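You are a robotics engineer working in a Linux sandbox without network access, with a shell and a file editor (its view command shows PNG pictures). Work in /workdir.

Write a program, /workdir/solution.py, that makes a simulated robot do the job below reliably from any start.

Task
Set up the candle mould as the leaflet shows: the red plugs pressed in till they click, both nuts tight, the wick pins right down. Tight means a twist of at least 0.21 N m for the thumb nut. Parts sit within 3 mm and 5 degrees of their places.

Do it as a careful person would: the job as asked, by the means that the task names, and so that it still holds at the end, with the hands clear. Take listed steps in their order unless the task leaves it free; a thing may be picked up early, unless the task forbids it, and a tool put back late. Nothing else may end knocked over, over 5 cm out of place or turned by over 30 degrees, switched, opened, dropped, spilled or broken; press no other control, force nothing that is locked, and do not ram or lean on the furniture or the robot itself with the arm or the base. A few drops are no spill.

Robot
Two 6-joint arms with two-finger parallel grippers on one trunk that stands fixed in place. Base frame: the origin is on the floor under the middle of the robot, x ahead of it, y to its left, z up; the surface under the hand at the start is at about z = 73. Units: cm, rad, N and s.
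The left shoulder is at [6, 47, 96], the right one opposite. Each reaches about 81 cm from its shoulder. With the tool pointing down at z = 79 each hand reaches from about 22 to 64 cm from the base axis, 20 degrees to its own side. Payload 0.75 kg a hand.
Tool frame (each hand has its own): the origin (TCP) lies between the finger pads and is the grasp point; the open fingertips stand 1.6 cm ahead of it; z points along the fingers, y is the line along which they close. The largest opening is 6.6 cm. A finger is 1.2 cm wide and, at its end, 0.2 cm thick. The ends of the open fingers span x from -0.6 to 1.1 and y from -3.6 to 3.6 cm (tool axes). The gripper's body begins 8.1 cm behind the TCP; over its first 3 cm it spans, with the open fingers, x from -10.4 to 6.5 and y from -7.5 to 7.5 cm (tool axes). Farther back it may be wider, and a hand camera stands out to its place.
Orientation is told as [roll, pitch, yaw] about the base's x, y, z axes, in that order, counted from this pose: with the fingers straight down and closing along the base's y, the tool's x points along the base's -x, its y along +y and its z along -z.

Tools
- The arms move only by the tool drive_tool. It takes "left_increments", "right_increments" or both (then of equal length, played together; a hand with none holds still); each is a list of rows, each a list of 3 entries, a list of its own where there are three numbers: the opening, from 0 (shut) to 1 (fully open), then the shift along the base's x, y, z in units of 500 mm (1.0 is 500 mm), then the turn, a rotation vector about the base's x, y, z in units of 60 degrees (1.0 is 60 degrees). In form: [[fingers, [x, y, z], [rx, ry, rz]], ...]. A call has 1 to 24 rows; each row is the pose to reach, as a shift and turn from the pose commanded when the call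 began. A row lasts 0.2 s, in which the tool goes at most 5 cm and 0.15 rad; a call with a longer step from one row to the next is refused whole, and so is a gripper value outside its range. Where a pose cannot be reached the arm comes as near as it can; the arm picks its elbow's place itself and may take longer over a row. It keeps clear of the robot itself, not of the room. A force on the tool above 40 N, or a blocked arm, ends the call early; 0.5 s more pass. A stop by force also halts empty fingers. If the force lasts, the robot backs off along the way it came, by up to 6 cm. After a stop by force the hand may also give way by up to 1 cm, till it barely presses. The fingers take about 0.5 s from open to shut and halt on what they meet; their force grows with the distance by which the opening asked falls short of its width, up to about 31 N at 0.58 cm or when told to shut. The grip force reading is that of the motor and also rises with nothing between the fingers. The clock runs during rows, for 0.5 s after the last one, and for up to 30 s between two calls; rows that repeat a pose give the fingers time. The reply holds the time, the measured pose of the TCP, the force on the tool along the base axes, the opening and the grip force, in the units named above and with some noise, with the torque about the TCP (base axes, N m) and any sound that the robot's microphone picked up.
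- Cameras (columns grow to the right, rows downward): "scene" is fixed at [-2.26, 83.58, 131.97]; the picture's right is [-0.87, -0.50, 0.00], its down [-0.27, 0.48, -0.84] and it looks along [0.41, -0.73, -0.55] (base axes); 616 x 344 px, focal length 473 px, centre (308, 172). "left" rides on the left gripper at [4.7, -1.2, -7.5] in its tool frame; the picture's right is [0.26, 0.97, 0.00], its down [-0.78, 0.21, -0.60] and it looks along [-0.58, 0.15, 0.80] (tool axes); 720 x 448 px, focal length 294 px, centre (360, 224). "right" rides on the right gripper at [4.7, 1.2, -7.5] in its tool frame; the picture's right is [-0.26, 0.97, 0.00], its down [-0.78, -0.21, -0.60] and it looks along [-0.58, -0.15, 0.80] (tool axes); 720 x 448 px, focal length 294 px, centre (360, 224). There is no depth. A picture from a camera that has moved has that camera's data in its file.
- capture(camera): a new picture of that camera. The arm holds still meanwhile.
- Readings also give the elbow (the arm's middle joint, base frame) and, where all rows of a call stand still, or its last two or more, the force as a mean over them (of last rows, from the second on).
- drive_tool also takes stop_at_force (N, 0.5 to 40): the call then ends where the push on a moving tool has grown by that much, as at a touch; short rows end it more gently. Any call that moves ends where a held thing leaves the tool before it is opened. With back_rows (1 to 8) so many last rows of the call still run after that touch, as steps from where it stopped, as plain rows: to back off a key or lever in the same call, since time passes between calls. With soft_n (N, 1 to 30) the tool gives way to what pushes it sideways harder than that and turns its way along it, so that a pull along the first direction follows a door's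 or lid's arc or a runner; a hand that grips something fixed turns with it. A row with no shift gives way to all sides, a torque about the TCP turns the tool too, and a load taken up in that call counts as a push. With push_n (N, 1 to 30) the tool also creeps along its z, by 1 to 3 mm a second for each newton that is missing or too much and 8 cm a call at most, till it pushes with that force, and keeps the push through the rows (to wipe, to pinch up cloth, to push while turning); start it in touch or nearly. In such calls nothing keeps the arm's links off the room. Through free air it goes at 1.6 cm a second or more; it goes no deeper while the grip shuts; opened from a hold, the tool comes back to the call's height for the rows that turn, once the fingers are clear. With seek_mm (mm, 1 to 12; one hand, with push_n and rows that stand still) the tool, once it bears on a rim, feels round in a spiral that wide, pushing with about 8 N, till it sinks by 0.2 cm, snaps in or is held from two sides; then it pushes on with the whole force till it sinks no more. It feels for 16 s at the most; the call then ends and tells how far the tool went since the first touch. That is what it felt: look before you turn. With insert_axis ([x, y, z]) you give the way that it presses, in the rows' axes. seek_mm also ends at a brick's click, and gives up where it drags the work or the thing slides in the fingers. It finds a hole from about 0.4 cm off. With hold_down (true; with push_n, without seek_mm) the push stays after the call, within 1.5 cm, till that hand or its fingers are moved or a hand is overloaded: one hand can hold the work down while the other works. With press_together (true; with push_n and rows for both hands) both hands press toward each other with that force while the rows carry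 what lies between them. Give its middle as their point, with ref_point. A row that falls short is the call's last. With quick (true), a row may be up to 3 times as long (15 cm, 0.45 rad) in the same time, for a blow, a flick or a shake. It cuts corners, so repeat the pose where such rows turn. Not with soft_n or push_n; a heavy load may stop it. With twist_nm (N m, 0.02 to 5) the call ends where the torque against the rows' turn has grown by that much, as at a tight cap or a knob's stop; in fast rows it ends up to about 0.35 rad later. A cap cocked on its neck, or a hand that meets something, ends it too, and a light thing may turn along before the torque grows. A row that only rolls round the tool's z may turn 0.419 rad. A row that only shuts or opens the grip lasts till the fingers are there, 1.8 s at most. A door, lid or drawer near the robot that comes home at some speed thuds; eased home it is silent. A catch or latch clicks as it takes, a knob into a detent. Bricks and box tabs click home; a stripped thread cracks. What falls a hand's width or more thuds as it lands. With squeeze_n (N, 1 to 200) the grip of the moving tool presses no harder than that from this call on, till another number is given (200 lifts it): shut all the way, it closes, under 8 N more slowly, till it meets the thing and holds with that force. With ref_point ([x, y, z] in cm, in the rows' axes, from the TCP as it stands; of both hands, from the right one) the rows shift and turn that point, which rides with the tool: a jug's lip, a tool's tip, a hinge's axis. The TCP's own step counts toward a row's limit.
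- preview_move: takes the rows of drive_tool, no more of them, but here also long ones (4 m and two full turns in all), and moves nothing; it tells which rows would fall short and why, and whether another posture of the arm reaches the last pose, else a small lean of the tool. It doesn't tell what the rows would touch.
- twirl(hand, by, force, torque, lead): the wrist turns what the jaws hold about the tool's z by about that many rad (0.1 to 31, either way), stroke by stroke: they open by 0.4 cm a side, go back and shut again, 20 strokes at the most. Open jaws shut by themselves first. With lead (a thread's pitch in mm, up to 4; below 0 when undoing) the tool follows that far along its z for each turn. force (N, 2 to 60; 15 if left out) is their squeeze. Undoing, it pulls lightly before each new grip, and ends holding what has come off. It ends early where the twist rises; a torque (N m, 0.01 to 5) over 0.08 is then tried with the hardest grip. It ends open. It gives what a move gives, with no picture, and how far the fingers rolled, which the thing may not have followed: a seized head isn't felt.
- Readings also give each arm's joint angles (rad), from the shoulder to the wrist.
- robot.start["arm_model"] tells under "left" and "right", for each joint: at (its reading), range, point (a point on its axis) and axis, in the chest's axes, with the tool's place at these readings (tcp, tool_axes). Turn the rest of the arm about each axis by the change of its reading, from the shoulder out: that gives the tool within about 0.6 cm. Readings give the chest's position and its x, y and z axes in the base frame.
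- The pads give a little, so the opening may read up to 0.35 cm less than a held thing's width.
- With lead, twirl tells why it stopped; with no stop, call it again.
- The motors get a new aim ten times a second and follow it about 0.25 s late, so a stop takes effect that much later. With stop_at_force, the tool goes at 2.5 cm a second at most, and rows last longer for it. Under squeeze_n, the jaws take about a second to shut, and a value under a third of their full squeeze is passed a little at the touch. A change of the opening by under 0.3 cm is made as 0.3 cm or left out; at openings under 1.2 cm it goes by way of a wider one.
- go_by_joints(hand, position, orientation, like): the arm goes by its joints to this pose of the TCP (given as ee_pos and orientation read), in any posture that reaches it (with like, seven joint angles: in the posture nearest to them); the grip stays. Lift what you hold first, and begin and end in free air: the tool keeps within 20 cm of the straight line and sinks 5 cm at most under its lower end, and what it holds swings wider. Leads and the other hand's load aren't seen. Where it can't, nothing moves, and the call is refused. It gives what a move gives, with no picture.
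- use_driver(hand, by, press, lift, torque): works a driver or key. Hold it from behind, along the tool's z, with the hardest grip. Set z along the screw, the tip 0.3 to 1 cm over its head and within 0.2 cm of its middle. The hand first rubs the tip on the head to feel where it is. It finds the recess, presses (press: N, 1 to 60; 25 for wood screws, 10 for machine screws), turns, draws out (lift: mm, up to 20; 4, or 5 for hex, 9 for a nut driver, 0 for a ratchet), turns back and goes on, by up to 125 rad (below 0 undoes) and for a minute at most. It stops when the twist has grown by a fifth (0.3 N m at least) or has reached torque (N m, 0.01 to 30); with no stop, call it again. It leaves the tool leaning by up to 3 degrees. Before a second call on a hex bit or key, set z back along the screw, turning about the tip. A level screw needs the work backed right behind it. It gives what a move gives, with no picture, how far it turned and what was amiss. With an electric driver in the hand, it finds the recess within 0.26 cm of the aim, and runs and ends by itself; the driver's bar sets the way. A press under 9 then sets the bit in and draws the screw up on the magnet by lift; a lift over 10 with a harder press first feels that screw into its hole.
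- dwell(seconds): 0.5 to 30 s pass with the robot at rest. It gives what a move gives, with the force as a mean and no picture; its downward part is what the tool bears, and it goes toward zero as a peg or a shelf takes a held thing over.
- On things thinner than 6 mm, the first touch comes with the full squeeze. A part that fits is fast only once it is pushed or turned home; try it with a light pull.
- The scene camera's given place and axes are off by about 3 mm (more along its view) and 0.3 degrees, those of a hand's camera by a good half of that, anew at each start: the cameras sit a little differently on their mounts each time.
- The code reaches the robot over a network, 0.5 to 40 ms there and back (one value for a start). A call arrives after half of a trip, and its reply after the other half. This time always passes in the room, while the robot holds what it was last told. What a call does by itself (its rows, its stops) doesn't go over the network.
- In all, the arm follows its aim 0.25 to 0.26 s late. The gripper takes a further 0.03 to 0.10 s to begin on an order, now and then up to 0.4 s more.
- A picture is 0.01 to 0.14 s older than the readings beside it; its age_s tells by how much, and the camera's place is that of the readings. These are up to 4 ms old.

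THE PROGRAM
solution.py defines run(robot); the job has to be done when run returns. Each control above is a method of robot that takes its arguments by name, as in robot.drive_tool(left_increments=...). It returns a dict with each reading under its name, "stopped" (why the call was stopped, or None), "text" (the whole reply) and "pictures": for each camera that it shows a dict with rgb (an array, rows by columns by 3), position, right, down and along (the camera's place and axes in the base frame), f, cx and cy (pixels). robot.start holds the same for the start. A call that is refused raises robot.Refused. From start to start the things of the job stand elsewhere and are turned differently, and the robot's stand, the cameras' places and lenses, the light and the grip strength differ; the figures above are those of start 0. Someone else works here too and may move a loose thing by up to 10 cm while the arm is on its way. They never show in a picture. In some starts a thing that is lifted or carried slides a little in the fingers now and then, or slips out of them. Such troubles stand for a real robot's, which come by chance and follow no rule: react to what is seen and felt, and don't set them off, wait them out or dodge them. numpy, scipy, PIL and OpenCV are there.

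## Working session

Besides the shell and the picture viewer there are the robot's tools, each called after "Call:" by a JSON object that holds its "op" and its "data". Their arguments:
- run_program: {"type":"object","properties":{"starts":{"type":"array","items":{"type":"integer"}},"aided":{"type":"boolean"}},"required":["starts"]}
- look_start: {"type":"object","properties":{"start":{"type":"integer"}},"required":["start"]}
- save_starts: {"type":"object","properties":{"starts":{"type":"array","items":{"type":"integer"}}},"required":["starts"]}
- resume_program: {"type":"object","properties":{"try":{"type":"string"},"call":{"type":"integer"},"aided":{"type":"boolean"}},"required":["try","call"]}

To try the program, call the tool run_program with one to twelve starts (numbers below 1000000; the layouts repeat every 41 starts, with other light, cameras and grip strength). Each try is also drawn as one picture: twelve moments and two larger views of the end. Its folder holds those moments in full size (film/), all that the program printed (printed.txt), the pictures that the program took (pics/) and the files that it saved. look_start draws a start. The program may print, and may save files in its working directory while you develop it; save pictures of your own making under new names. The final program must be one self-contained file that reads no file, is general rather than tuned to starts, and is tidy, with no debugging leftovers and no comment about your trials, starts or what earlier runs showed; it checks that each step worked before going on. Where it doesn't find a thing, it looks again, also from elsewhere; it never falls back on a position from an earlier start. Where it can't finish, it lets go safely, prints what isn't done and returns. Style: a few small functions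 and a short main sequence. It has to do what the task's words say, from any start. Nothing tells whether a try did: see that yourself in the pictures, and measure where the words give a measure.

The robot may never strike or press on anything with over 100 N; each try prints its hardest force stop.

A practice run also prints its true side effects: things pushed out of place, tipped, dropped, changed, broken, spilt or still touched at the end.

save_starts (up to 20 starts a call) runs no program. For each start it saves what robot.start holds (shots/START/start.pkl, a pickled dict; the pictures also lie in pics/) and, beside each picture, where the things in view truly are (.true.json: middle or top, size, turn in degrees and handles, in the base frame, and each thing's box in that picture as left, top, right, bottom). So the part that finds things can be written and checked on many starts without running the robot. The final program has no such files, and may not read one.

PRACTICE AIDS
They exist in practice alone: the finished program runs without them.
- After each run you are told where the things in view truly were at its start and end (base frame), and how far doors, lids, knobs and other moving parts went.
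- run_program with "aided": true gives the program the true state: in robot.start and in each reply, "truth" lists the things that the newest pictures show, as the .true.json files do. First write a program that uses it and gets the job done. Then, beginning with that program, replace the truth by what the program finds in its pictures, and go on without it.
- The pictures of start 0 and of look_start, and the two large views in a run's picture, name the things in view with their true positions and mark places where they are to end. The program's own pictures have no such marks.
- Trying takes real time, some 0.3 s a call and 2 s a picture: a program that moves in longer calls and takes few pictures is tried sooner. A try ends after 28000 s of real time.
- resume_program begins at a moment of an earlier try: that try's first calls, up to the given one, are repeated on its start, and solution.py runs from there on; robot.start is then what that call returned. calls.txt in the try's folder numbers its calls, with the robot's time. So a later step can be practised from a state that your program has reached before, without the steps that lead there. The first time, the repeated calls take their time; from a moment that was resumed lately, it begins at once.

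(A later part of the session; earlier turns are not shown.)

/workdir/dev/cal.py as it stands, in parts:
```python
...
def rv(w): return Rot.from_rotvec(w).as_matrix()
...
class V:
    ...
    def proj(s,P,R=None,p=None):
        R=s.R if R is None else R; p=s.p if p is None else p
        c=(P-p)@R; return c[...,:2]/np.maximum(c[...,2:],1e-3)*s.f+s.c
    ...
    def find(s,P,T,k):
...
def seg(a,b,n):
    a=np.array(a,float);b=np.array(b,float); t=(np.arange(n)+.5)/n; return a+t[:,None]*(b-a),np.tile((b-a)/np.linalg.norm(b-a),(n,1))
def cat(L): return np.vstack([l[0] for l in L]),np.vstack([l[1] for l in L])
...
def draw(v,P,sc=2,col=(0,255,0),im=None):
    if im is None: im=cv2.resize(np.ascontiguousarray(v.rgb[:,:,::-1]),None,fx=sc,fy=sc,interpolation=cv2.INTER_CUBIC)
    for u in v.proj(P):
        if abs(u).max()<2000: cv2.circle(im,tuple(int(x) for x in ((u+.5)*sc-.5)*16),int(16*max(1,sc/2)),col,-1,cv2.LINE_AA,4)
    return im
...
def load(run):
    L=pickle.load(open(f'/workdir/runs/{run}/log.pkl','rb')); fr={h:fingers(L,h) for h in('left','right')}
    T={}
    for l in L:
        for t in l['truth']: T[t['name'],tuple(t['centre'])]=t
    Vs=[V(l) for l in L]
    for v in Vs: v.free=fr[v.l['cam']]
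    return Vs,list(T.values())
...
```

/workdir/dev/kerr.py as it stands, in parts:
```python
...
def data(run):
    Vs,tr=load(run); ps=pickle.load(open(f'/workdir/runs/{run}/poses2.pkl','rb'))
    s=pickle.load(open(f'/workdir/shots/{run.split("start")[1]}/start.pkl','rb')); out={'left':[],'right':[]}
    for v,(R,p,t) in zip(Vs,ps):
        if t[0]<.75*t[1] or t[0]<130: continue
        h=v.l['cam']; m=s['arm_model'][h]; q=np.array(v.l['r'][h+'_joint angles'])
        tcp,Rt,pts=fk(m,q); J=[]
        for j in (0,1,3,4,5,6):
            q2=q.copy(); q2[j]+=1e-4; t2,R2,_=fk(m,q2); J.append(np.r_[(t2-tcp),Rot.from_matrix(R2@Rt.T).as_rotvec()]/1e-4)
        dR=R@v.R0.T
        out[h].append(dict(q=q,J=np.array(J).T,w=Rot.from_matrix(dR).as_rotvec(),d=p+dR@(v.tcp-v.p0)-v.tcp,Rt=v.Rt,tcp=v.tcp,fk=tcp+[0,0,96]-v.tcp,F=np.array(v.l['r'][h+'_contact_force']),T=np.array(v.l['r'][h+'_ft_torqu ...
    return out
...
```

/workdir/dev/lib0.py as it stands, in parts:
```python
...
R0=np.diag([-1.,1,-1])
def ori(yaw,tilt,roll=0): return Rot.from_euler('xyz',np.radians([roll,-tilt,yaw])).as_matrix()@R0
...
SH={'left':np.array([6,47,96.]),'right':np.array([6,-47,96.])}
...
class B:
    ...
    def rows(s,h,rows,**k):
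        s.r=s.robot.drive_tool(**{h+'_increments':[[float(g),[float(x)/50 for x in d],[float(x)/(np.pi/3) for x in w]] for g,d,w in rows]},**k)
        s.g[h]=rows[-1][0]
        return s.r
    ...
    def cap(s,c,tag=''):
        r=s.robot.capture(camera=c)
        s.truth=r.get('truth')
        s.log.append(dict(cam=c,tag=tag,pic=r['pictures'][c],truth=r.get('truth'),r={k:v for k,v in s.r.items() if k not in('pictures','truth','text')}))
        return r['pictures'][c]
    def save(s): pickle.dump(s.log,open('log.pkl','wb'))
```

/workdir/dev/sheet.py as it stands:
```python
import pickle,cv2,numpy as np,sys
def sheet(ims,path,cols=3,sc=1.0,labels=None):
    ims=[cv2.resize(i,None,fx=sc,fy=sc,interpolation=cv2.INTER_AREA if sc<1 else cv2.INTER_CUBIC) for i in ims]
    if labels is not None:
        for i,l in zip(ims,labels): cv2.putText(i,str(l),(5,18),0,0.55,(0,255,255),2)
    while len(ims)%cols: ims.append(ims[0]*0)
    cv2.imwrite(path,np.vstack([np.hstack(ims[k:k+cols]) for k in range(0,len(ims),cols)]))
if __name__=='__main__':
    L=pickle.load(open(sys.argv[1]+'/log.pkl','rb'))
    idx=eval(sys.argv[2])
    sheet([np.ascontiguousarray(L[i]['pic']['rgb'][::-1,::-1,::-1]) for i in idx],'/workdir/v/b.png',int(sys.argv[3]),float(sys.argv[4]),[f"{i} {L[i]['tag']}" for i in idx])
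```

```bash
cd /workdir/dev; cat > kerr2.py <<'E'
from cal import *
D=pickle.load(open('kerr.pkl','rb'))
Z=np.zeros((3,3)); I=np.eye(3)
def feats(e,names):
    J=e['J']; R=e['Rt']; q=e['q']; F=[]; S=[]
    up=np.array([np.sin(q[1]+.196),np.cos(q[1]+.196)]); fo=np.array([np.sin(q[1]+q[3]),np.cos(q[1]+q[3])])
    rad=np.cross(J[3:,1],[0,0,1.])
    if 'q' in names: F.append(J); S+=[.04]*6
    if 't' in names: F.append(np.vstack([R,Z])); S+=[.5]*3
    if 'r' in names: F.append(np.vstack([Z,R])); S+=[.03]*3
    if 'b' in names: F.append(np.vstack([I,Z])); S+=[.5]*3
    if 'l' in names: F.append(np.array([np.r_[rad*a[0]+[0,0,a[1]],0,0,0] for a in (up,fo)]).T); S+=[.3]*2
    if 'g' in names: F.append(J[:,1:5]*(J[2,1:5]/50)); S+=[.02]*4
    if 'f' in names:
        tau=J.T@np.r_[e['F'],e['T']*100]; F.append(J*tau/100); S+=[.005]*6
    return np.hstack(F),np.array(S)
for names in ('q','qt','qtr','qtg','qtrg','qtrgb','qtrgl','qtrglb','qtrgf'):
    out=[]
    for r in D:
        for h in D[r]:
            W=np.r_[[1/.05]*3,[1/.002]*3]
            A=np.vstack([feats(e,names)[0]*W[:,None] for e in D[r][h]]); S=feats(D[r][h][0],names)[1]
            y=np.concatenate([np.r_[e['d'],e['w']]*W for e in D[r][h]])
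            x=np.linalg.solve(A.T@A+np.diag(1/S**2),A.T@y); res=((A@x-y).reshape(-1,6)/W)
            out.append((np.sqrt((res[:,:3]**2).mean())*10,np.degrees(np.sqrt((res[:,3:]**2).mean()))))
            if names=='qtrg': print('   ',r,h,np.round(np.degrees(x[:6]),1),np.round(x[6:9],2),np.round(np.degrees(x[9:]),1))
    print(names,np.round(np.array(out).T,2).tolist())
print(np.array([e['fk'] for e in D['007_start21']['left']]).std(0))
E
python3 kerr2.py
python3 - <<'E'
import pickle,cv2,numpy as np
from sheet import sheet
ims=[]
for h in ('left','right'):
  im=np.zeros((448,720,3),np.uint8)
  for c,i in enumerate((8,21,23)):
    L=pickle.load(open(f'../runs/007_start{i}/log.pkl','rb'))
    A=np.array([l['pic']['rgb'] for l in L if l['cam']==h]).astype(np.float32)
    im[...,c]=np.percentile(A[...,0],70,axis=0)
    l=[l for l in L if l['cam']==h][0]
    from cal import V
    v=V(l); print(h,i,v.Rt.T@(v.p-v.tcp),(v.Rt.T@v.R).T.ravel(),l['r'][h+'_grip_width'])
  ims.append(im)
sheet(ims,'../v/b.png',2,1.2)
E
```

```text
q [[1.37, 0.85, 0.74, 1.34, 0.66, 0.73, 0.6, 1.17], [0.16, 0.13, 0.15, 0.16, 0.08, 0.08, 0.11, 0.15]]
qt [[0.81, 0.71, 0.62, 1.3, 0.52, 0.47, 0.49, 0.98], [0.1, 0.12, 0.14, 0.16, 0.08, 0.07, 0.11, 0.14]]
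qtr [[0.81, 0.71, 0.54, 1.27, 0.51, 0.47, 0.5, 0.96], [0.1, 0.11, 0.09, 0.15, 0.06, 0.07, 0.07, 0.14]]
qtg [[0.79, 0.7, 0.62, 1.24, 0.51, 0.45, 0.46, 0.93], [0.08, 0.12, 0.14, 0.15, 0.08, 0.07, 0.11, 0.15]]
    007_start21 left [ 0.9  1.8 -2.  -3.7  1.9  0.3] [-0.04 -0.06 -0.63] [-0.1  0.  -0.3  0.4 -0.4  0.6  1.1]
    007_start21 right [ 1.7 -0.6  0.5 -3.4 -2.  -0.4] [0.06 0.12 0.01] [ 0.1  0.1 -0.1 -0.1  0.1 -0.7 -0.5]
    007_start8 left [-0.8  0.2 -0.5  2.   0.8 -0.5] [-0.09  0.   -0.18] [ 0.3 -0.1  0.2  0.2 -0.3 -0.2  0.3]
    007_start8 right [ 2.5 -1.6  1.6 -3.3 -3.5  2.2] [-0.12  0.03  0.09] [ 0.3 -0.   1.  -0.7 -0.1 -0.4 -1.1]
    007_start23 left [ 1.4 -0.1 -0.2 -3.  -1.   3.4] [-0.1  -0.06 -0.03] [-0.1 -0.  -1.8 -0.1 -0.2  0.   0. ]
    007_start23 right [-0.   0.5 -0.2 -1.   0.8 -1.2] [-0.07  0.13 -0.08] [-0.   0.  -0.8  0.1 -0.   0.5  0.2]
    007_start28 left [-0.1 -0.8  0.8  1.3 -1.3  1.1] [ 0.04 -0.01 -0.11] [-0.2  0.1 -0.6 -0.3  0.1  0.   0.4]
    007_start28 right [ 0.7  1.5 -1.8 -2.5  1.8  2. ] [-0.13  0.08 -0.01] [ 0.1  0.1  0.6  0.5 -0.5 -0.3  0.2]
qtrg [[0.79, 0.69, 0.53, 1.2, 0.5, 0.45, 0.45, 0.92], [0.07, 0.11, 0.09, 0.13, 0.06, 0.07, 0.07, 0.14]]
qtrgb [[0.27, 0.39, 0.44, 0.3, 0.26, 0.28, 0.24, 0.45], [0.06, 0.1, 0.08, 0.12, 0.04, 0.06, 0.05, 0.13]]
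qtrgl [[0.7, 0.69, 0.52, 1.18, 0.47, 0.44, 0.42, 0.77], [0.06, 0.11, 0.09, 0.14, 0.06, 0.07, 0.06, 0.13]]
qtrglb [[0.24, 0.39, 0.43, 0.29, 0.24, 0.27, 0.24, 0.44], [0.06, 0.1, 0.08, 0.12, 0.04, 0.06, 0.05, 0.13]]
qtrgf [[0.76, 0.66, 0.51, 1.12, 0.49, 0.44, 0.43, 0.91], [0.07, 0.11, 0.09, 0.13, 0.06, 0.07, 0.07, 0.14]]
[0.019 0.03  0.031]
left 8 [ 4.679 -1.165 -7.465] [ 0.256  0.967 -0.002 -0.775  0.204 -0.599 -0.578  0.154  0.801] 6.61
left 21 [ 4.772 -1.28  -7.403] [ 0.257  0.966 -0.001 -0.775  0.205 -0.598 -0.577  0.155  0.802] 6.6
left 23 [ 4.74  -1.24  -7.453] [ 0.256  0.967  0.    -0.776  0.205 -0.596 -0.577  0.152  0.803] 6.59
right 8 [ 4.6    1.205 -7.589] [-0.257  0.967 -0.003 -0.775 -0.207 -0.598 -0.578 -0.151  0.802] 6.61
right 21 [ 4.698  1.392 -7.595] [-0.255  0.967 -0.    -0.776 -0.205 -0.596 -0.577 -0.152  0.803] 6.6
right 23 [ 4.736  1.387 -7.541] [-0.257  0.967  0.    -0.776 -0.206 -0.596 -0.576 -0.153  0.803] 6.59
```

View /workdir/v/b.png

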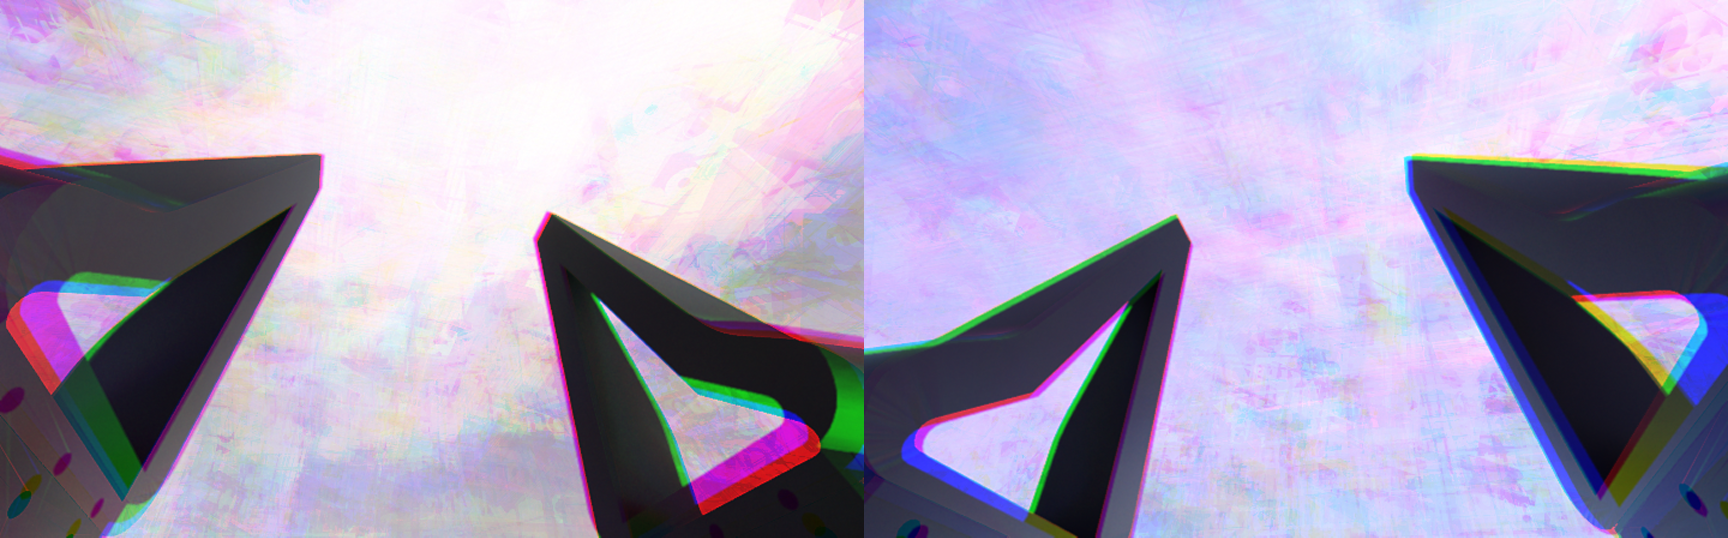

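```bash
cd /workdir; cat > dev/lib1.py <<'E'
from lib0 import *
def ry(a): return Rot.from_rotvec([0,a,0]).as_matrix()
def rz(a): return Rot.from_rotvec([0,0,a]).as_matrix()
SG={'left':np.array([-1,1,1,-1,1,-1]),'right':np.ones(6)}
def fk(h,a):
    A=rz(a[0]); F=A@ry(a[1]+a[2]); R=F@rz(a[3])@ry(a[4])@rz(a[5])
    return SH[h]+A@ry(a[1])@[5.955,0,30]+30*F[:,2]+19.98*R[:,2],R
def ik(h,p,R):
    w=np.array(p)-19.98*R[:,2]-SH[h]; l1=np.hypot(5.955,30); f=np.arctan2(5.955,30)
    b=np.arccos((w@w-l1**2-900)/(60*l1)); a0=np.arctan2(w[1],w[0]); a1=np.arctan2(np.hypot(*w[:2]),w[2])-np.arctan2(30*np.sin(b),l1+30*np.cos(b))-f
    M=(rz(a0)@ry(a1+b+f)).T@R
    return np.array([a0,a1,b+f,np.arctan2(M[1,2],M[0,2]),np.arccos(M[2,2]),np.arctan2(M[2,1],-M[2,0])])
def jac(h,a):
    p,R=fk(h,a); J=[]
    for e in np.eye(6):
        p2,R2=fk(h,a+e*1e-5); J.append(np.r_[p2-p,Rot.from_matrix(R2@R.T).as_rotvec()]/1e-5)
    return np.array(J).T
class C(B):
    def __init__(s,robot):
        super().__init__(robot); s.cmd={h:(np.array(s.r[h+'_ee_pos']),R0.copy()) for h in SG}
    def q(s,h): return np.array(s.r[h+'_joint angles'])[[0,1,3,4,5,6]]*SG[h]
    def qc(s,h): return ik(h,*s.cmd[h])
    def tau(s,h): return jac(h,s.q(h)).T@np.r_[np.array(s.r.get(h+'_mean force',s.r[h+'_contact_force']))/100,s.r[h+'_ft_torque']]
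    def play(s,h,qs,g=None,**k):
        g=s.g[h] if g is None else g
        for i in range(0,len(qs),24):
            P=[fk(h,q) for q in qs[i:i+24]]; p0,Rn=s.cmd[h]
            s.rows(h,[[g,p-p0,Rot.from_matrix(R@Rn.T).as_rotvec()] for p,R in P],**k); s.cmd[h]=P[-1]
            if s.r['stopped'] or 'reach' in s.r['text']: print('!!',s.r['stopped'],[l for l in s.r['text'].split('\n') if 'reach' in l])
    def to(s,h,q,g=None,hold=2):
        a=s.qc(h); n=int(abs(q-a).max()/.05)+1
        s.play(h,[a+(q-a)*k/n for k in range(1,n+1)]+[q]*hold,g)
    def dither(s,h):
        a=s.qc(h); u=np.array([1,1,-1.5,1.5,1.5,1.5])*.02
        s.play(h,[a+u*x*(-1)**j for j,x in enumerate(np.linspace(1,0,12)) for _ in (0,1)])
E
cat > solution.py <<'E'
import sys; sys.path.insert(0,'/workdir/dev')
from lib1 import *
def run(robot):
    b=C(robot); h='left'
    def rep(t): print(t,'e',np.round((b.qc(h)-b.q(h))*1000).astype(int),'tau',np.round(b.tau(h),2),'dp',np.round(b.cmd[h][0]-b.r[h+'_ee_pos'],2))
    rep('start'); print(robot.preview_move(left_increments=[[1,[0,0,0],[0,0,0]],[1,[1,0,0],[0,0,0]]])['text'])
    b.dither(h); rep('dith')
    for p,R in (([35,15,100],ori(0,0)),([50,5,92],ori(-45,30)),([32,32,85],ori(0,0))):
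        q=ik(h,p,R); b.to(h,q); rep('go'); b.r=robot.dwell(seconds=10); rep('dwell'); b.dither(h); rep('dith')
        u=np.array([1,1,-1,1,1,1])*.04
        for sg in (1,-1):
            b.to(h,q+sg*u); rep('u%d'%sg); b.to(h,q); rep('back')
        b.r=robot.dwell(seconds=3); rep('dwell')
    b.to(h,ik(h,[35,15,100],ori(0,0))); b.dither(h); rep('dith')
    b.r=robot.go_by_joints(hand=h,position=[36,16,100],orientation=[0,0,0]); b.cmd[h]=(np.array([36,16,100.]),R0); rep('gbj'); b.dither(h); rep('dith')
    b.to(h,ik(h,[40,24,100],ori(0,0)));b.to(h,ik(h,[40,24,80],ori(0,0)),g=0)
    for z in (75.5,74.5,73.5,72.5,71.5,70.5,69.5,72,76):
        b.to(h,ik(h,[40,24,z],ori(0,0)),hold=4); rep('press %.1f'%z); print('    ',b.r[h+'_ee_pos'],b.r[h+'_contact_force'],b.r[h+'_ft_torque'])
    b.to(h,ik(h,[40,24,100],ori(0,0)))
    for h,s in (('left',1),('right',-1)):
        b.to(h,ik(h,[38,35*s,100],ori(0,0)));b.to(h,ik(h,[60,45*s,105],ori(0,50)))
        for g in (1,.75,.5,.3,.15,0):
            b.to(h,b.qc(h),g,3); b.cap(h,str(b.r[h+'_grip_width']))
    b.save()
E
python3 - <<'E'
import json
for i in range(43):
    t={(x['name'],tuple(x['centre'])):x for c in('scene','left','right') for x in json.load(open(f'/workdir/shots/{i}/pics/000_{c}.true.json'))['things']}.values()
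    pins=[x['centre'] for x in t if x['name']=='wick pin']
    for x in t:
        if x['name'] in('mould leaflet','tea packet','beeswax tealight'): print(i,x['name'],round(x['centre'][0]-pins[0][0]+8,1),round(x['centre'][1]-max(p[1] for p in pins)-19.5,1),x['centre'][2],x['yaw'],x['tilt'],x['size'])
E
```

```text
3 mould leaflet 21.8 8.0 86.3 -89.0 0 [42.0, 19.3, 26.5]
3 beeswax tealight -7.5 -49.5 73.8 -90.0 0 [3.9, 3.9, 1.6]
3 tea packet -16.5 -49.0 73.9 -90.0 0 [6.0, 4.4, 1.8]
15 mould leaflet 22.1 -0.4 86.3 -92.0 0 [42.0, 19.3, 26.5]
20 mould leaflet 21.7 -3.5 86.3 -90.0 0 [42.0, 19.3, 26.5]
```

Call:
{"op": "run_program", "data": {"starts": [5]}}

```text
start 5: the program ran to its end; ended at 152 s after 70 calls; force stops 3, the hardest at 47 N; side effects: none; picture: runs/008_start5/film.png
truly, at the start (base frame, cm): pouring pan middle [34.1, 0.0, 73.7], turned -91.0 degrees; wick bar middle [40.2, 0.0, 73.6], turned -90.0 degrees; mould tube middle [39.6, -29.7, 77.2], turned 164.0 degrees; wick pin middle [58.2, -19.5, 80.0], turned -90.0 degrees; mould tube middle [43.1, -23.3, 77.2], turned -105.0 degrees; wick pin middle [58.2, -22.9, 80.0], turned -90.0 degrees; mould tube middle [44.7, -3.2, 77.2], turned -14.0 degrees; wick pin middle [58.2, -26.3, 80.0], turned -90.0 degrees; mould tube middle [56.2, -9.1, 77.2], turned -79.0 degrees; wick pin middle [58.2, -29.7, 80.0], turned -90.0 degrees; rubber plug middle [32.7, 28.5, 74.2], turned -3.0 degrees; rubber plug middle [32.4, 19.3, 74.2], turned -73.0 degrees; rubber plug middle [43.5, 27.4, 74.2], turned 127.0 degrees; rubber plug middle [42.7, 19.0, 74.2], turned 178.0 degrees; thumb nut middle [56.4, 24.4, 73.7], turned 29.0 degrees; thumb nut middle [56.7, 3.3, 73.7],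 turned -117.0 degrees
truly, at the end (base frame, cm): pouring pan middle [34.1, 0.0, 73.7], turned -91.0 degrees; wick bar middle [40.2, 0.0, 73.6], turned -90.0 degrees; mould tube middle [39.6, -29.7, 77.2], turned 164.0 degrees; wick pin middle [58.2, -19.5, 80.0], turned -90.0 degrees; mould tube middle [43.1, -23.3, 77.2], turned -105.0 degrees; wick pin middle [58.2, -22.9, 80.0], turned -90.0 degrees; mould tube middle [44.7, -3.2, 77.2], turned -14.0 degrees; wick pin middle [58.2, -26.3, 80.0], turned -90.0 degrees; mould tube middle [56.2, -9.1, 77.2], turned -79.0 degrees; wick pin middle [58.2, -29.7, 80.0], turned -90.0 degrees; rubber plug middle [32.7, 28.5, 74.2], turned -3.0 degrees; rubber plug middle [32.4, 19.3, 74.2], turned -73.0 degrees; rubber plug middle [43.5, 27.4, 74.2], turned 127.0 degrees; rubber plug middle [42.7, 19.0, 74.2], turned 178.0 degrees; thumb nut middle [56.4, 24.4, 73.7], turned 29.0 degrees; thumb nut middle [56.7, 3.3, 73.7], turned -117.0 degrees
au [ 0.73  0.72  1.1   0.14  0.52 -0.04] dp [-16.56  23.35  -5.12]
!! None ['left hand out of reach, approached as far as the arm can: row 9 (row 9: the arm is stretched; short by 1.0 cm and 0.0 rad)']
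!! None ['left hand out of reach, approached as far as the arm can: row 1 (row 1: the arm is stretched; short by 1.2 cm and 0.035 rad)']
dith e [ -34 -778 1192  -19   38 -730] tau [ 0.76 -0.22 -0.05  0.19  0.12 -0.04] dp [-17.4   15.31   3.01]
gbj e [  3 -32   2   0  -3  -8] tau [-0.21 -0.33 -1.19 -0.08 -0.76  0.03] dp [0.04 0.2  1.3 ]
dith e [ -1 -16 -10   0   1  -1] tau [ 0.12 -0.24  0.06  0.03  0.17  0.  ] dp [ 0.09 -0.15  0.98]
press 75.5 e [ 0 -9  4  0 -7  2] tau [-0.01 -0.39 -0.28  0.05 -0.04  0.01] dp [ 0.16 -0.09  0.32]
     [39.84, 24.09, 75.18] [0.7, -0.6, 1.7] [0.06, -0.01, -0.01]
press 74.5 e [  0  -2   1   0 -12   2] tau [ 0.06 -3.37 -0.94  0.01  0.47 -0.03] dp [ 0.16 -0.12  0.01]
     [39.84, 24.12, 74.49] [-1.8, 1.9, 10.8] [0.08, 0.06, 0.03]
press 73.5 e [  0  23  -2   0 -35   2] tau [ 0.15 -8.89  0.02  0.05  2.75 -0.02] dp [ 0.14 -0.13 -0.97]
     [39.86, 24.13, 74.47] [-11.0, 7.3, 30.3] [0.16, 0.17, 0.02]
!! stopped in row 3 (left hand): the force on the tool passed its limit at 46 N (the readings are from after the stop); the commanded pose is now the measured one []
press 72.5 e [  0  51  -5   0 -57   2] tau [  0.41 -11.81   0.21   0.16   3.59   0.03] dp [ 0.17 -0.12 -2.  ]
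     [39.83, 24.12, 74.5] [-1.8, -0.5, 6.5] [0.03, 0.05, -0.03]
press 71.5 e [  0  77 -10   0 -73   2] tau [-0.29 -5.77  0.3  -0.11  1.97 -0.03] dp [ 0.13 -0.03 -2.96]
     [39.87, 24.03, 74.46] [-8.6, 4.6, 20.0] [0.12, 0.14, 0.03]
!! stopped in row 4 (left hand): the force on the tool passed its limit at 41 N (the readings are from after the stop); the commanded pose is now the measured one []
press 70.5 e [  2 104 -16   0 -96   2] tau [ -0.14 -10.36   0.64  -0.04   3.38  -0.02] dp [ 0.15 -0.03 -3.98]
     [39.85, 24.03, 74.48] [-0.9, 0.2, 7.2] [0.03, -0.02, 0.02]
press 69.5 e [   2  131  -22    0 -115    2] tau [-0.21 -5.61  0.44 -0.12  2.01 -0.05] dp [ 0.13 -0.02 -4.96]
     [39.87, 24.02, 74.46] [-7.0, 4.8, 21.0] [0.1, 0.16, 0.05]
press 72.0 e [  2  85  -7   0 -97   2] tau [-0.07  0.33 -0.24 -0.03 -0.28  0.  ] dp [ 0.34 -0.13 -3.36]
     [39.66, 24.13, 75.36] [1.0, -0.1, -2.0] [-0.03, -0.03, 0.0]
press 76.0 e [   2   72    9    0 -108    2] tau [ 0.08  0.6   0.23 -0.   -0.08  0.  ] dp [ 0.4  -0.18 -3.22]
     [39.6, 24.18, 79.22] [0.9, -0.7, -2.2] [-0.05, 0.0, 0.0]
```

```bash
cd /workdir; head -32 runs/008_start5/printed.txt | cut -c1-260; cd dev; python3 sheet.py ../runs/008_start5 "[0,2,3,4,5,8]" 3 0.8
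```

```text
start e [  0 -12  17   0 -22  -3] tau [-0.06 -0.32 -0.01  0.    0.17  0.06] dp [0. 0. 0.]
left hand would fall short: row 2 (row 2: the arm is stretched; short by 31.7 cm and 0.0 rad; no clear posture reaches the last pose from here)
dith e [  2 -15  18   0 -22  -3] tau [ 0.03 -0.09 -0.14  0.03 -0.07 -0.02] dp [0.03 0.08 0.09]
go e [  5  -7  10   0 -25   1] tau [ 0.04  0.16  0.67 -0.03  0.43 -0.04] dp [ 0.32 -0.01 -0.06]
dwell e [  5  -8  14  -2 -24   1] tau [-0.06  0.06  0.47 -0.07  0.35 -0.02] dp [ 0.21  0.01 -0.07]
dith e [  1 -19  14   3 -27  -4] tau [-0.28  0.04  0.14 -0.13  0.13 -0.03] dp [ 0.16 -0.01  0.42]
u1 e [  3  -8  14   2 -27   1] tau [ 0.    0.2   0.77 -0.05  0.46 -0.04] dp [ 0.28 -0.01 -0.06]
back e [ -1 -36  33  -3 -32  -9] tau [ 0.02 -0.07 -0.8   0.02 -0.56  0.03] dp [-0.27  0.12  0.61]
u-1 e [ -2 -27  22  -2 -23  -8] tau [ 0.02 -0.09 -0.86 -0.04 -0.58 -0.01] dp [-0.23  0.07  0.53]
back e [  3  -8  10   2 -24  -2] tau [-0.02  0.09  0.67 -0.05  0.41 -0.02] dp [ 0.25 -0.04  0.02]
dwell e [  3  -8  12   2 -24  -2] tau [-0.06  0.24  0.82 -0.02  0.44 -0.02] dp [ 0.22 -0.01  0.  ]
go e [  5  -3   1   4 -26  -2] tau [-0.42  0.18  0.89 -0.09  0.62 -0.02] dp [ 0.56 -0.05  0.44]
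dwell e [  3  -5   4   4 -26  -4] tau [-0.17  0.05  0.61 -0.04  0.46 -0.03] dp [ 0.44 -0.06  0.41]
dith e [ -1 -17   9  -1 -19  -6] tau [-0.23 -0.23 -0.46 -0.06 -0.29  0.  ] dp [ 0.14 -0.09  0.89]
u1 e [ -2  -4   2  15 -24 -11] tau [ 0.    0.19  0.92 -0.08  0.61 -0.07] dp [ 0.38 -0.18  0.38]
back e [ -2 -31  13  -1 -24  -9] tau [-0.1   0.07 -0.85  0.04 -0.6   0.06] dp [ 0.1  -0.23  1.69]
u-1 e [ -4 -29  11   8 -26 -14] tau [ 0.08  0.14 -0.8   0.05 -0.59  0.03] dp [ 0.1  -0.21  1.57]
back e [ -1  -3   2   8 -24  -9] tau [-0.07  0.19  0.8  -0.04  0.49 -0.03] dp [ 0.4  -0.16  0.39]
dwell e [ -1  -5   6   8 -26  -9] tau [-0.13  0.17  0.79 -0.02  0.51  0.  ] dp [ 0.36 -0.14  0.37]
!! stopped in row 6 (left hand): the force on the tool passed its limit at 47 N (the readings are from after the stop); the commanded pose is now the measured one []
go e [ 210 -466  862   17   66 -495] tau [ 0.43  0.29 -0.09  0.16 -0.21  0.12] dp [-16.57  23.67  -5.25]
dwell e [ 210 -468  865   23   62 -495] tau [0.22 0.15 0.24 0.09 0.13 0.02] dp [-16.57  23.72  -5.28]
dith e [ 210 -472  869   23   62 -504] tau [ 0.28 -0.05 -0.61  0.07 -0.35  0.01] dp [-16.59  23.76  -5.22]
u1 e [ 219 -447  865   75   29 -527] tau [-0.5   0.06  0.73 -0.15  0.5  -0.04] dp [-16.17  23.77  -5.38]
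back e [ 205 -487  872   26   54 -507] tau [ 0.5   0.22 -0.72  0.12 -0.56  0.02] dp [-16.68  23.49  -4.4 ]
u-1 e [ 172 -506  867  -42   87 -472] tau [ 2.35  0.82 -0.76  0.62 -0.71  0.1 ] dp [-17.94  22.28  -4.16]
back e [ 207 -466  858   16   59 -493] tau [0.88 1.27 1.26 0.24 0.46 0.04] dp [-16.55  23.35  -5.1 ]
dwell e [ 207 -466  860   16   57 -493] tau [ 0.73  0.72  1.1   0.14  0.52 -0.04] dp [-16.56  23.35  -5.12]
!! None ['left hand out of reach, approached as far as the arm can: row 9 (row 9: the arm is stretched; short by 1.0 cm and 0.0 rad)']
!! None ['left hand out of reach, approached as far as the arm can: row 1 (row 1: the arm is stretched; short by 1.2 cm and 0.035 rad)']
dith e [ -34 -778 1192  -19   38 -730] tau [ 0.76 -0.22 -0.05  0.19  0.12 -0.04] dp [-17.4   15.31   3.01]
gbj e [  3 -32   2   0  -3  -8] tau [-0.21 -0.33 -1.19 -0.08 -0.76  0.03] dp [0.04 0.2  1.3 ]
```

View /workdir/v/b.png

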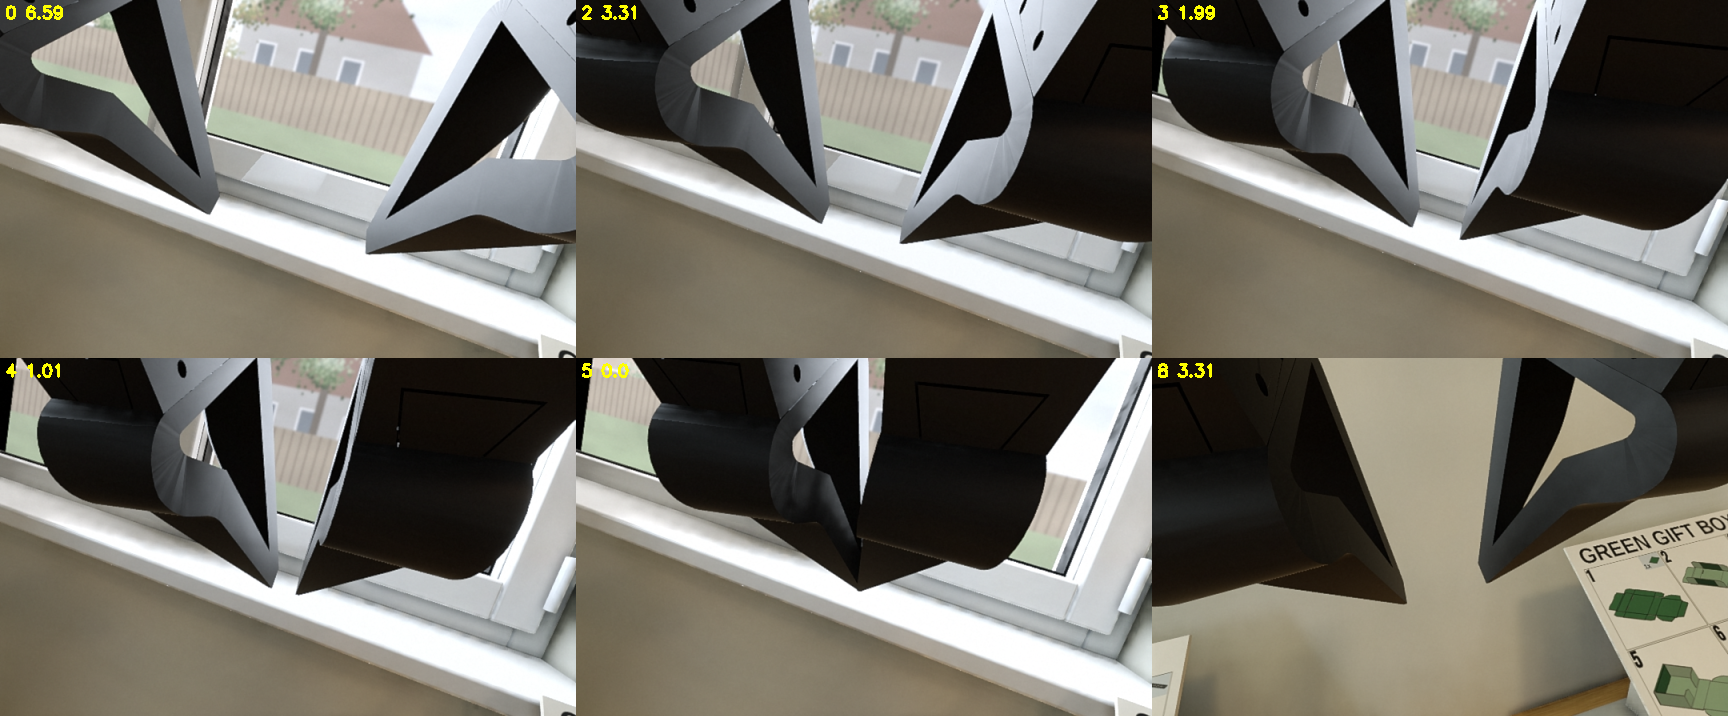

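```bash
cd /workdir/dev; python3 - <<'E'
from cal import *
from sheet import sheet
L=pickle.load(open('../runs/008_start5/log.pkl','rb'))
ims=[]
S=40
for i,sg in ((0,1),(0,-1),(2,1),(3,1),(6,-1),(6,1),(8,-1),(9,-1)):
    v=V(L[i]); w=float(L[i]['tag'])
    X,Z=np.meshgrid(np.arange(-4*S,5*S)/S,np.arange(-8*S,3*S)/S)
    P=np.stack([X,0*X+sg*w/2,Z],-1)@v.Rt.T+v.tcp
    im=cv2.remap(np.ascontiguousarray(v.rgb[:,:,::-1]),v.proj(P).astype(np.float32),None,cv2.INTER_CUBIC)
    im=(255*(im/255.)**.6).astype(np.uint8)
    for k in range(12):
        cv2.line(im,(k*S,0),(k*S,500),(0,0,255) if k==4 else (0,200,0),1); cv2.line(im,(0,k*S),(500,k*S),(0,0,255) if k==8 else (0,200,0),1)
    ims.append(im)
sheet(ims,'../v/b.png',4,1.2)
E
```

```text
(no output)
```

View /workdir/v/b.png

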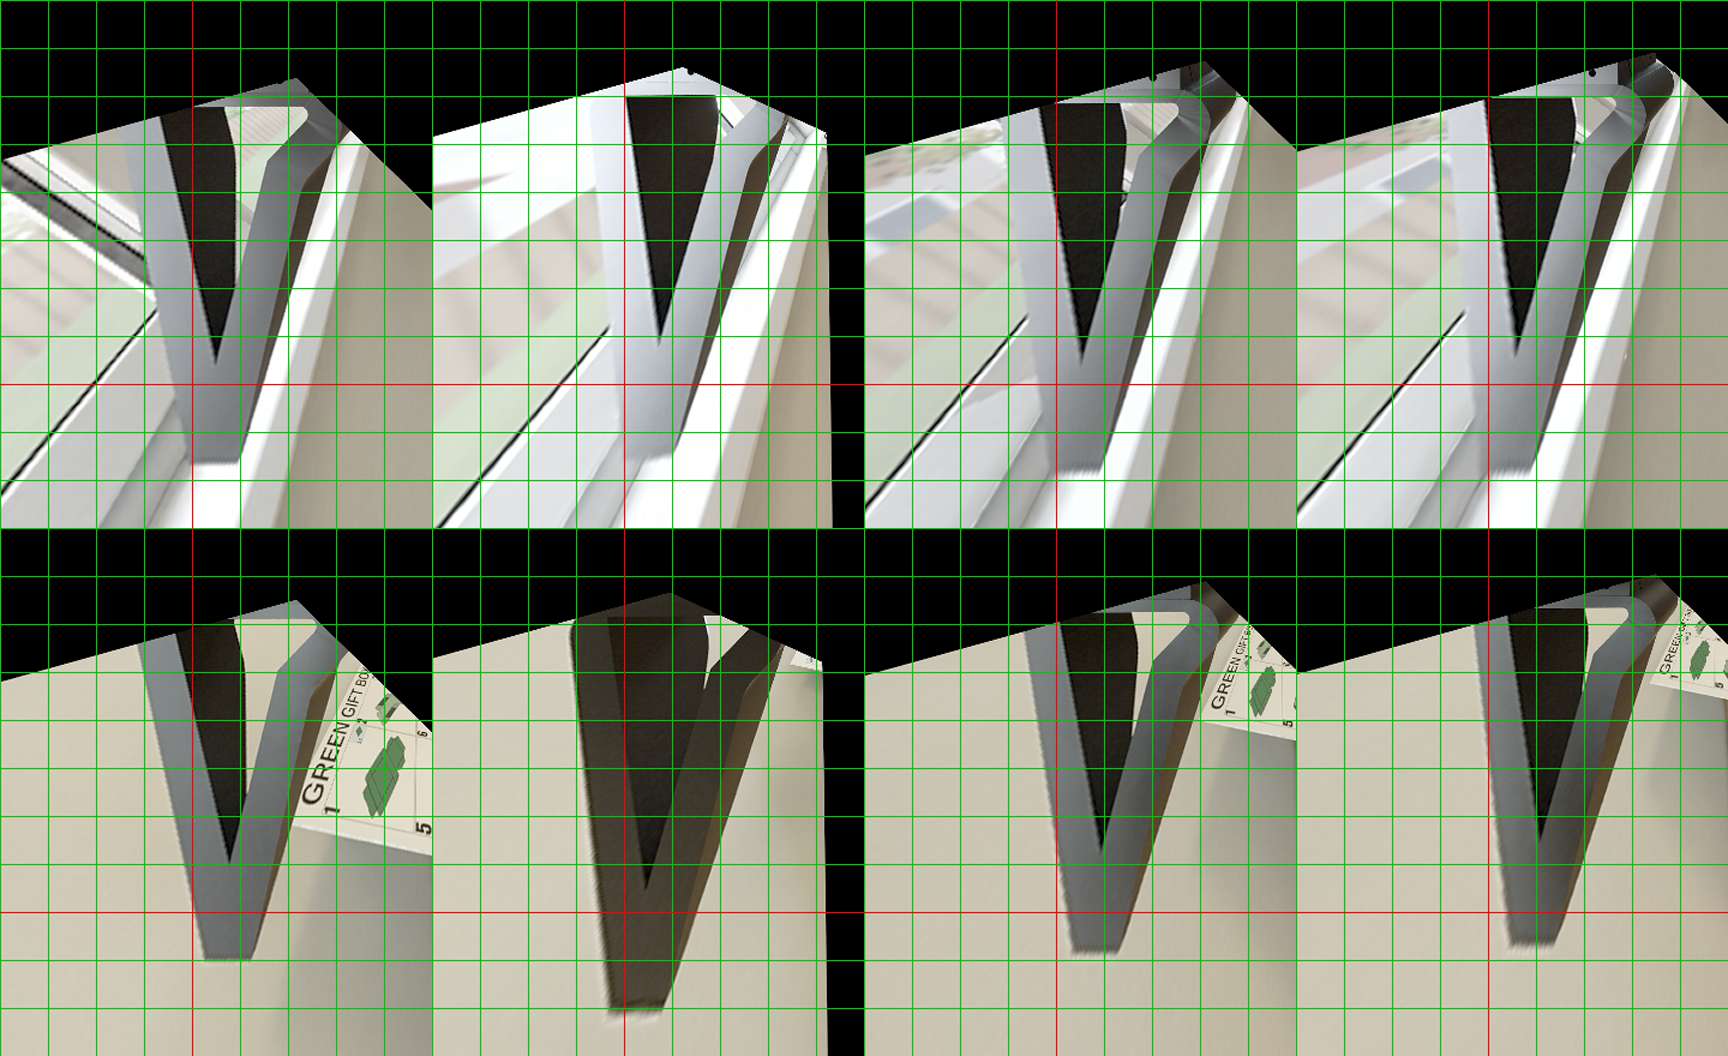

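```bash
cd /workdir/dev; cat > fing.py <<'E'
from cal import *
from sheet import sheet
Vs=[]
def add(l,key):
    v=V(l); v.p=v.Rt.T@(v.p-v.tcp); v.R=v.Rt.T@v.R; v.w=l['r'][l['cam']+'_grip_width']; v.key=key; Vs.append(v)
L=pickle.load(open('../runs/008_start5/log.pkl','rb'))
for i in (0,1,2,3,6,7,8,9): add(L[i],('a',L[i]['cam']))
for i in range(43):
    s=pickle.load(open(f'../shots/{i}/start.pkl','rb'))
    for h in('left','right'): add(dict(pic=s['pictures'][h],cam=h,r=s),(i,h))
keys=sorted({v.key for v in Vs},key=str)
g=np.array([-.05,0,1.6, 1.0,0,1.6, -1.4,0.0, 1.0,.2, 1.85,1.55])
def model(g,w):
    M=[]
    for s in(1,-1):
        f=lambda p:np.array([p[0],s*(p[1]+w/2),p[2]])
        A,B,C,B2,D=f(g[:3]),f(g[3:6]),f([g[6],g[7],-4.5]),f([g[8],g[9],g[5]]),f([g[10],g[11],-2.2])
        M+=[seg(A,C,14),seg(A+(B-A)*.15,A+(B-A)*.85,5),seg(B2,D,12)]
    return cat(M)
X={k:np.zeros(6) for k in keys}; g0=g.copy()
for it,k in enumerate((14,12,10,8,6,4,3,2,2)):
    n=12+6*len(keys); A=np.zeros((n,n)); b=np.zeros(n); tot=[]
    A[range(12),range(12)]+=1/.2**2; b[:12]+=(g-g0)/.2**2
    for j,key in enumerate(keys):
        pr=np.array([1/.003**2]*3+[1/.12**2]*3)*.25; ix=np.arange(6)+12+6*j; A[ix,ix]+=pr; b[ix]+=pr*X[key]
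    for v in Vs:
        if not hasattr(v,'Rn'): v.Rn,v.pn=v.R,v.p
        x=X[v.key]; v.R,v.p=rv(x[:3])@v.Rn,v.pn+x[3:]
        P,T=model(g,v.w); q,nn,w=v.find(P,T,k)
        f=lambda g,x:((v.proj(model(g,v.w)[0],rv(x[:3])@v.Rn,v.pn+x[3:])-q)*nn).sum(1)
        r=f(g,x); J=np.array([(f(g+e*1e-4,x)-r)/1e-4 for e in np.eye(12)]+[(f(g,x+e*1e-5)-r)/1e-5 for e in np.eye(6)]).T
        ww=w/(1+(r/(.3*k))**2)**2*.3; ix=np.r_[0:12,np.arange(6)+12+6*keys.index(v.key)]
        A[np.ix_(ix,ix)]+=J.T@(J*ww[:,None]); b[ix]+=J.T@(ww*r); tot.append(((w*(abs(r)<.7)).sum(),w.sum()))
    x=-np.linalg.solve(A,b); g=g+x[:12]
    for j,key in enumerate(keys): X[key]=X[key]+x[12+6*j:][:6]
    print(np.sum(tot,0),g)
for h in('left','right'):
    a=np.array([X[k] for k in keys if k[1]==h]); print(h,a.mean(0),a.std(0)); a=np.array([v.p for v in Vs[8:] if v.key[1]==h]); print(a.mean(0),a.std(0),abs(a-a.mean(0)).max(0))
    a=np.array([v.pn for v in Vs[8:] if v.key[1]==h]); print(a.mean(0),a.std(0))
print([round(t[0]/t[1],2) for t in tot])
sheet([draw(Vs[i],model(g,Vs[i].w)[0],1) for i in (0,3,6,10)],'../v/b.png',2,1.1)
E
python3 fing.py
```

```text
[ 649.343 5779.228] [-0.094  0.012  1.69   1.    -0.024  1.563 -1.501  0.085  0.887  0.494  1.729  1.852]
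[2202.976 5773.997] [-0.081 -0.003  1.652  0.986 -0.039  1.557 -1.627  0.177  0.868  0.477  1.675  1.957]
[3217.36  5757.936] [-0.07  -0.014  1.628  0.987 -0.048  1.537 -1.767  0.27   0.874  0.435  1.665  1.942]
[3739.389 5737.082] [-0.074 -0.014  1.633  0.99  -0.041  1.559 -1.936  0.375  0.87   0.408  1.656  1.951]
[4204.811 5689.983] [-0.069 -0.02   1.621  0.993 -0.037  1.572 -2.063  0.456  0.866  0.396  1.659  1.927]
[4591.326 5625.41 ] [-0.058 -0.03   1.597  0.995 -0.042  1.559 -2.123  0.496  0.874  0.378  1.663  1.902]
[4856.121 5586.351] [-0.05  -0.036  1.578  0.996 -0.044  1.551 -2.164  0.523  0.88   0.359  1.668  1.877]
[5066.4  5492.42] [-0.032 -0.049  1.539  0.997 -0.053  1.522 -2.157  0.523  0.895  0.332  1.679  1.828]
[5128.612 5460.531] [-0.018 -0.058  1.512  0.998 -0.06   1.499 -2.145  0.518  0.906  0.312  1.69   1.78 ]
left [ 0.     0.     0.     0.025 -0.011 -0.051] [0.001 0.001 0.001 0.106 0.083 0.166]
[ 4.743 -1.265 -7.494] [0.105 0.075 0.168] [0.257 0.181 0.431]
[ 4.715 -1.249 -7.44 ] [0.043 0.038 0.024]
right [-0.001  0.     0.     0.007  0.01   0.045] [0.001 0.001 0.002 0.121 0.127 0.197]
[ 4.724  1.252 -7.534] [0.125 0.112 0.204] [0.341 0.29  0.499]
[ 4.713  1.242 -7.571] [0.105 0.109 0.017]
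[np.float64(0.98), np.float64(0.9), np.float64(0.66), np.float64(0.88), np.float64(1.0), np.float64(0.92), np.float64(0.66), np.float64(0.28), np.float64(0.98), np.float64(1.0), np.float64(0.87), np.float64(1.0), np.float64(0.97), np.float64(0.95), np.float64(0.98), np.float64(0.97), np.float64(0.63), np.float64(0.85), np.float64(1.0), np.float64(1.0), np.float64(0.93), np.float64(0.98), np.float64(0.95), np.float64(0.81), np.float64(0.98), np.float64(0.98), np.float64(0.93), np.float64(0.97), np.float64(0.98), np.float64(1.0), np.float64(0.71), np.float64(0.98), np.float64(0.89), np.float64(1.0), np.float64(0.98), np.float64(1.0), np.float64(0.97), np.float64(0.98), np.float64(1.0), np.float64(0.88), np.float64(0.98), np.float64(1.0), np.float64(0.85), np.float64(0.79), np.float64(0.97), np.float64(1.0), np.float64(0.93), np.float64(1.0), np.float64(1.0), np.float64(0.98), np.float64(0.99), np.float64(0.98), np.float64(0.93), np.float64(0.72), np.float64(1.0), np.float64(0.98), np.float64(0.98), np.float64(0.97), np.float64(0.98), np.float64(0.74), np.float64(0.98), np.float64(1.0), np.float64(0.95), np.float64(0.94), np.float64(1.0), np.float64(1.0), np.float64(0.64), np.float64(1.0), np.float64(0.98), np.float64(0.82), np.float64(0.95), np.float64(0.98), np.float64(0.98), np.float64(0.71), np.float64(1.0), np.float64(0.96), np.float64(1.0), np.float64(1.0), np.float64(0.8), np.float64(0.95), np.float64(0.97), np.float64(0.73), np.float64(0.92), np.float64(1.0), np.float64(1.0), np.float64(1.0), np.float64(0.88), np.float64(0.98), np.float64(1.0), np.float64(1.0), np.float64(0.95), np.float64(0.97), np.float64(0.98), np.float64(1.0)]
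```

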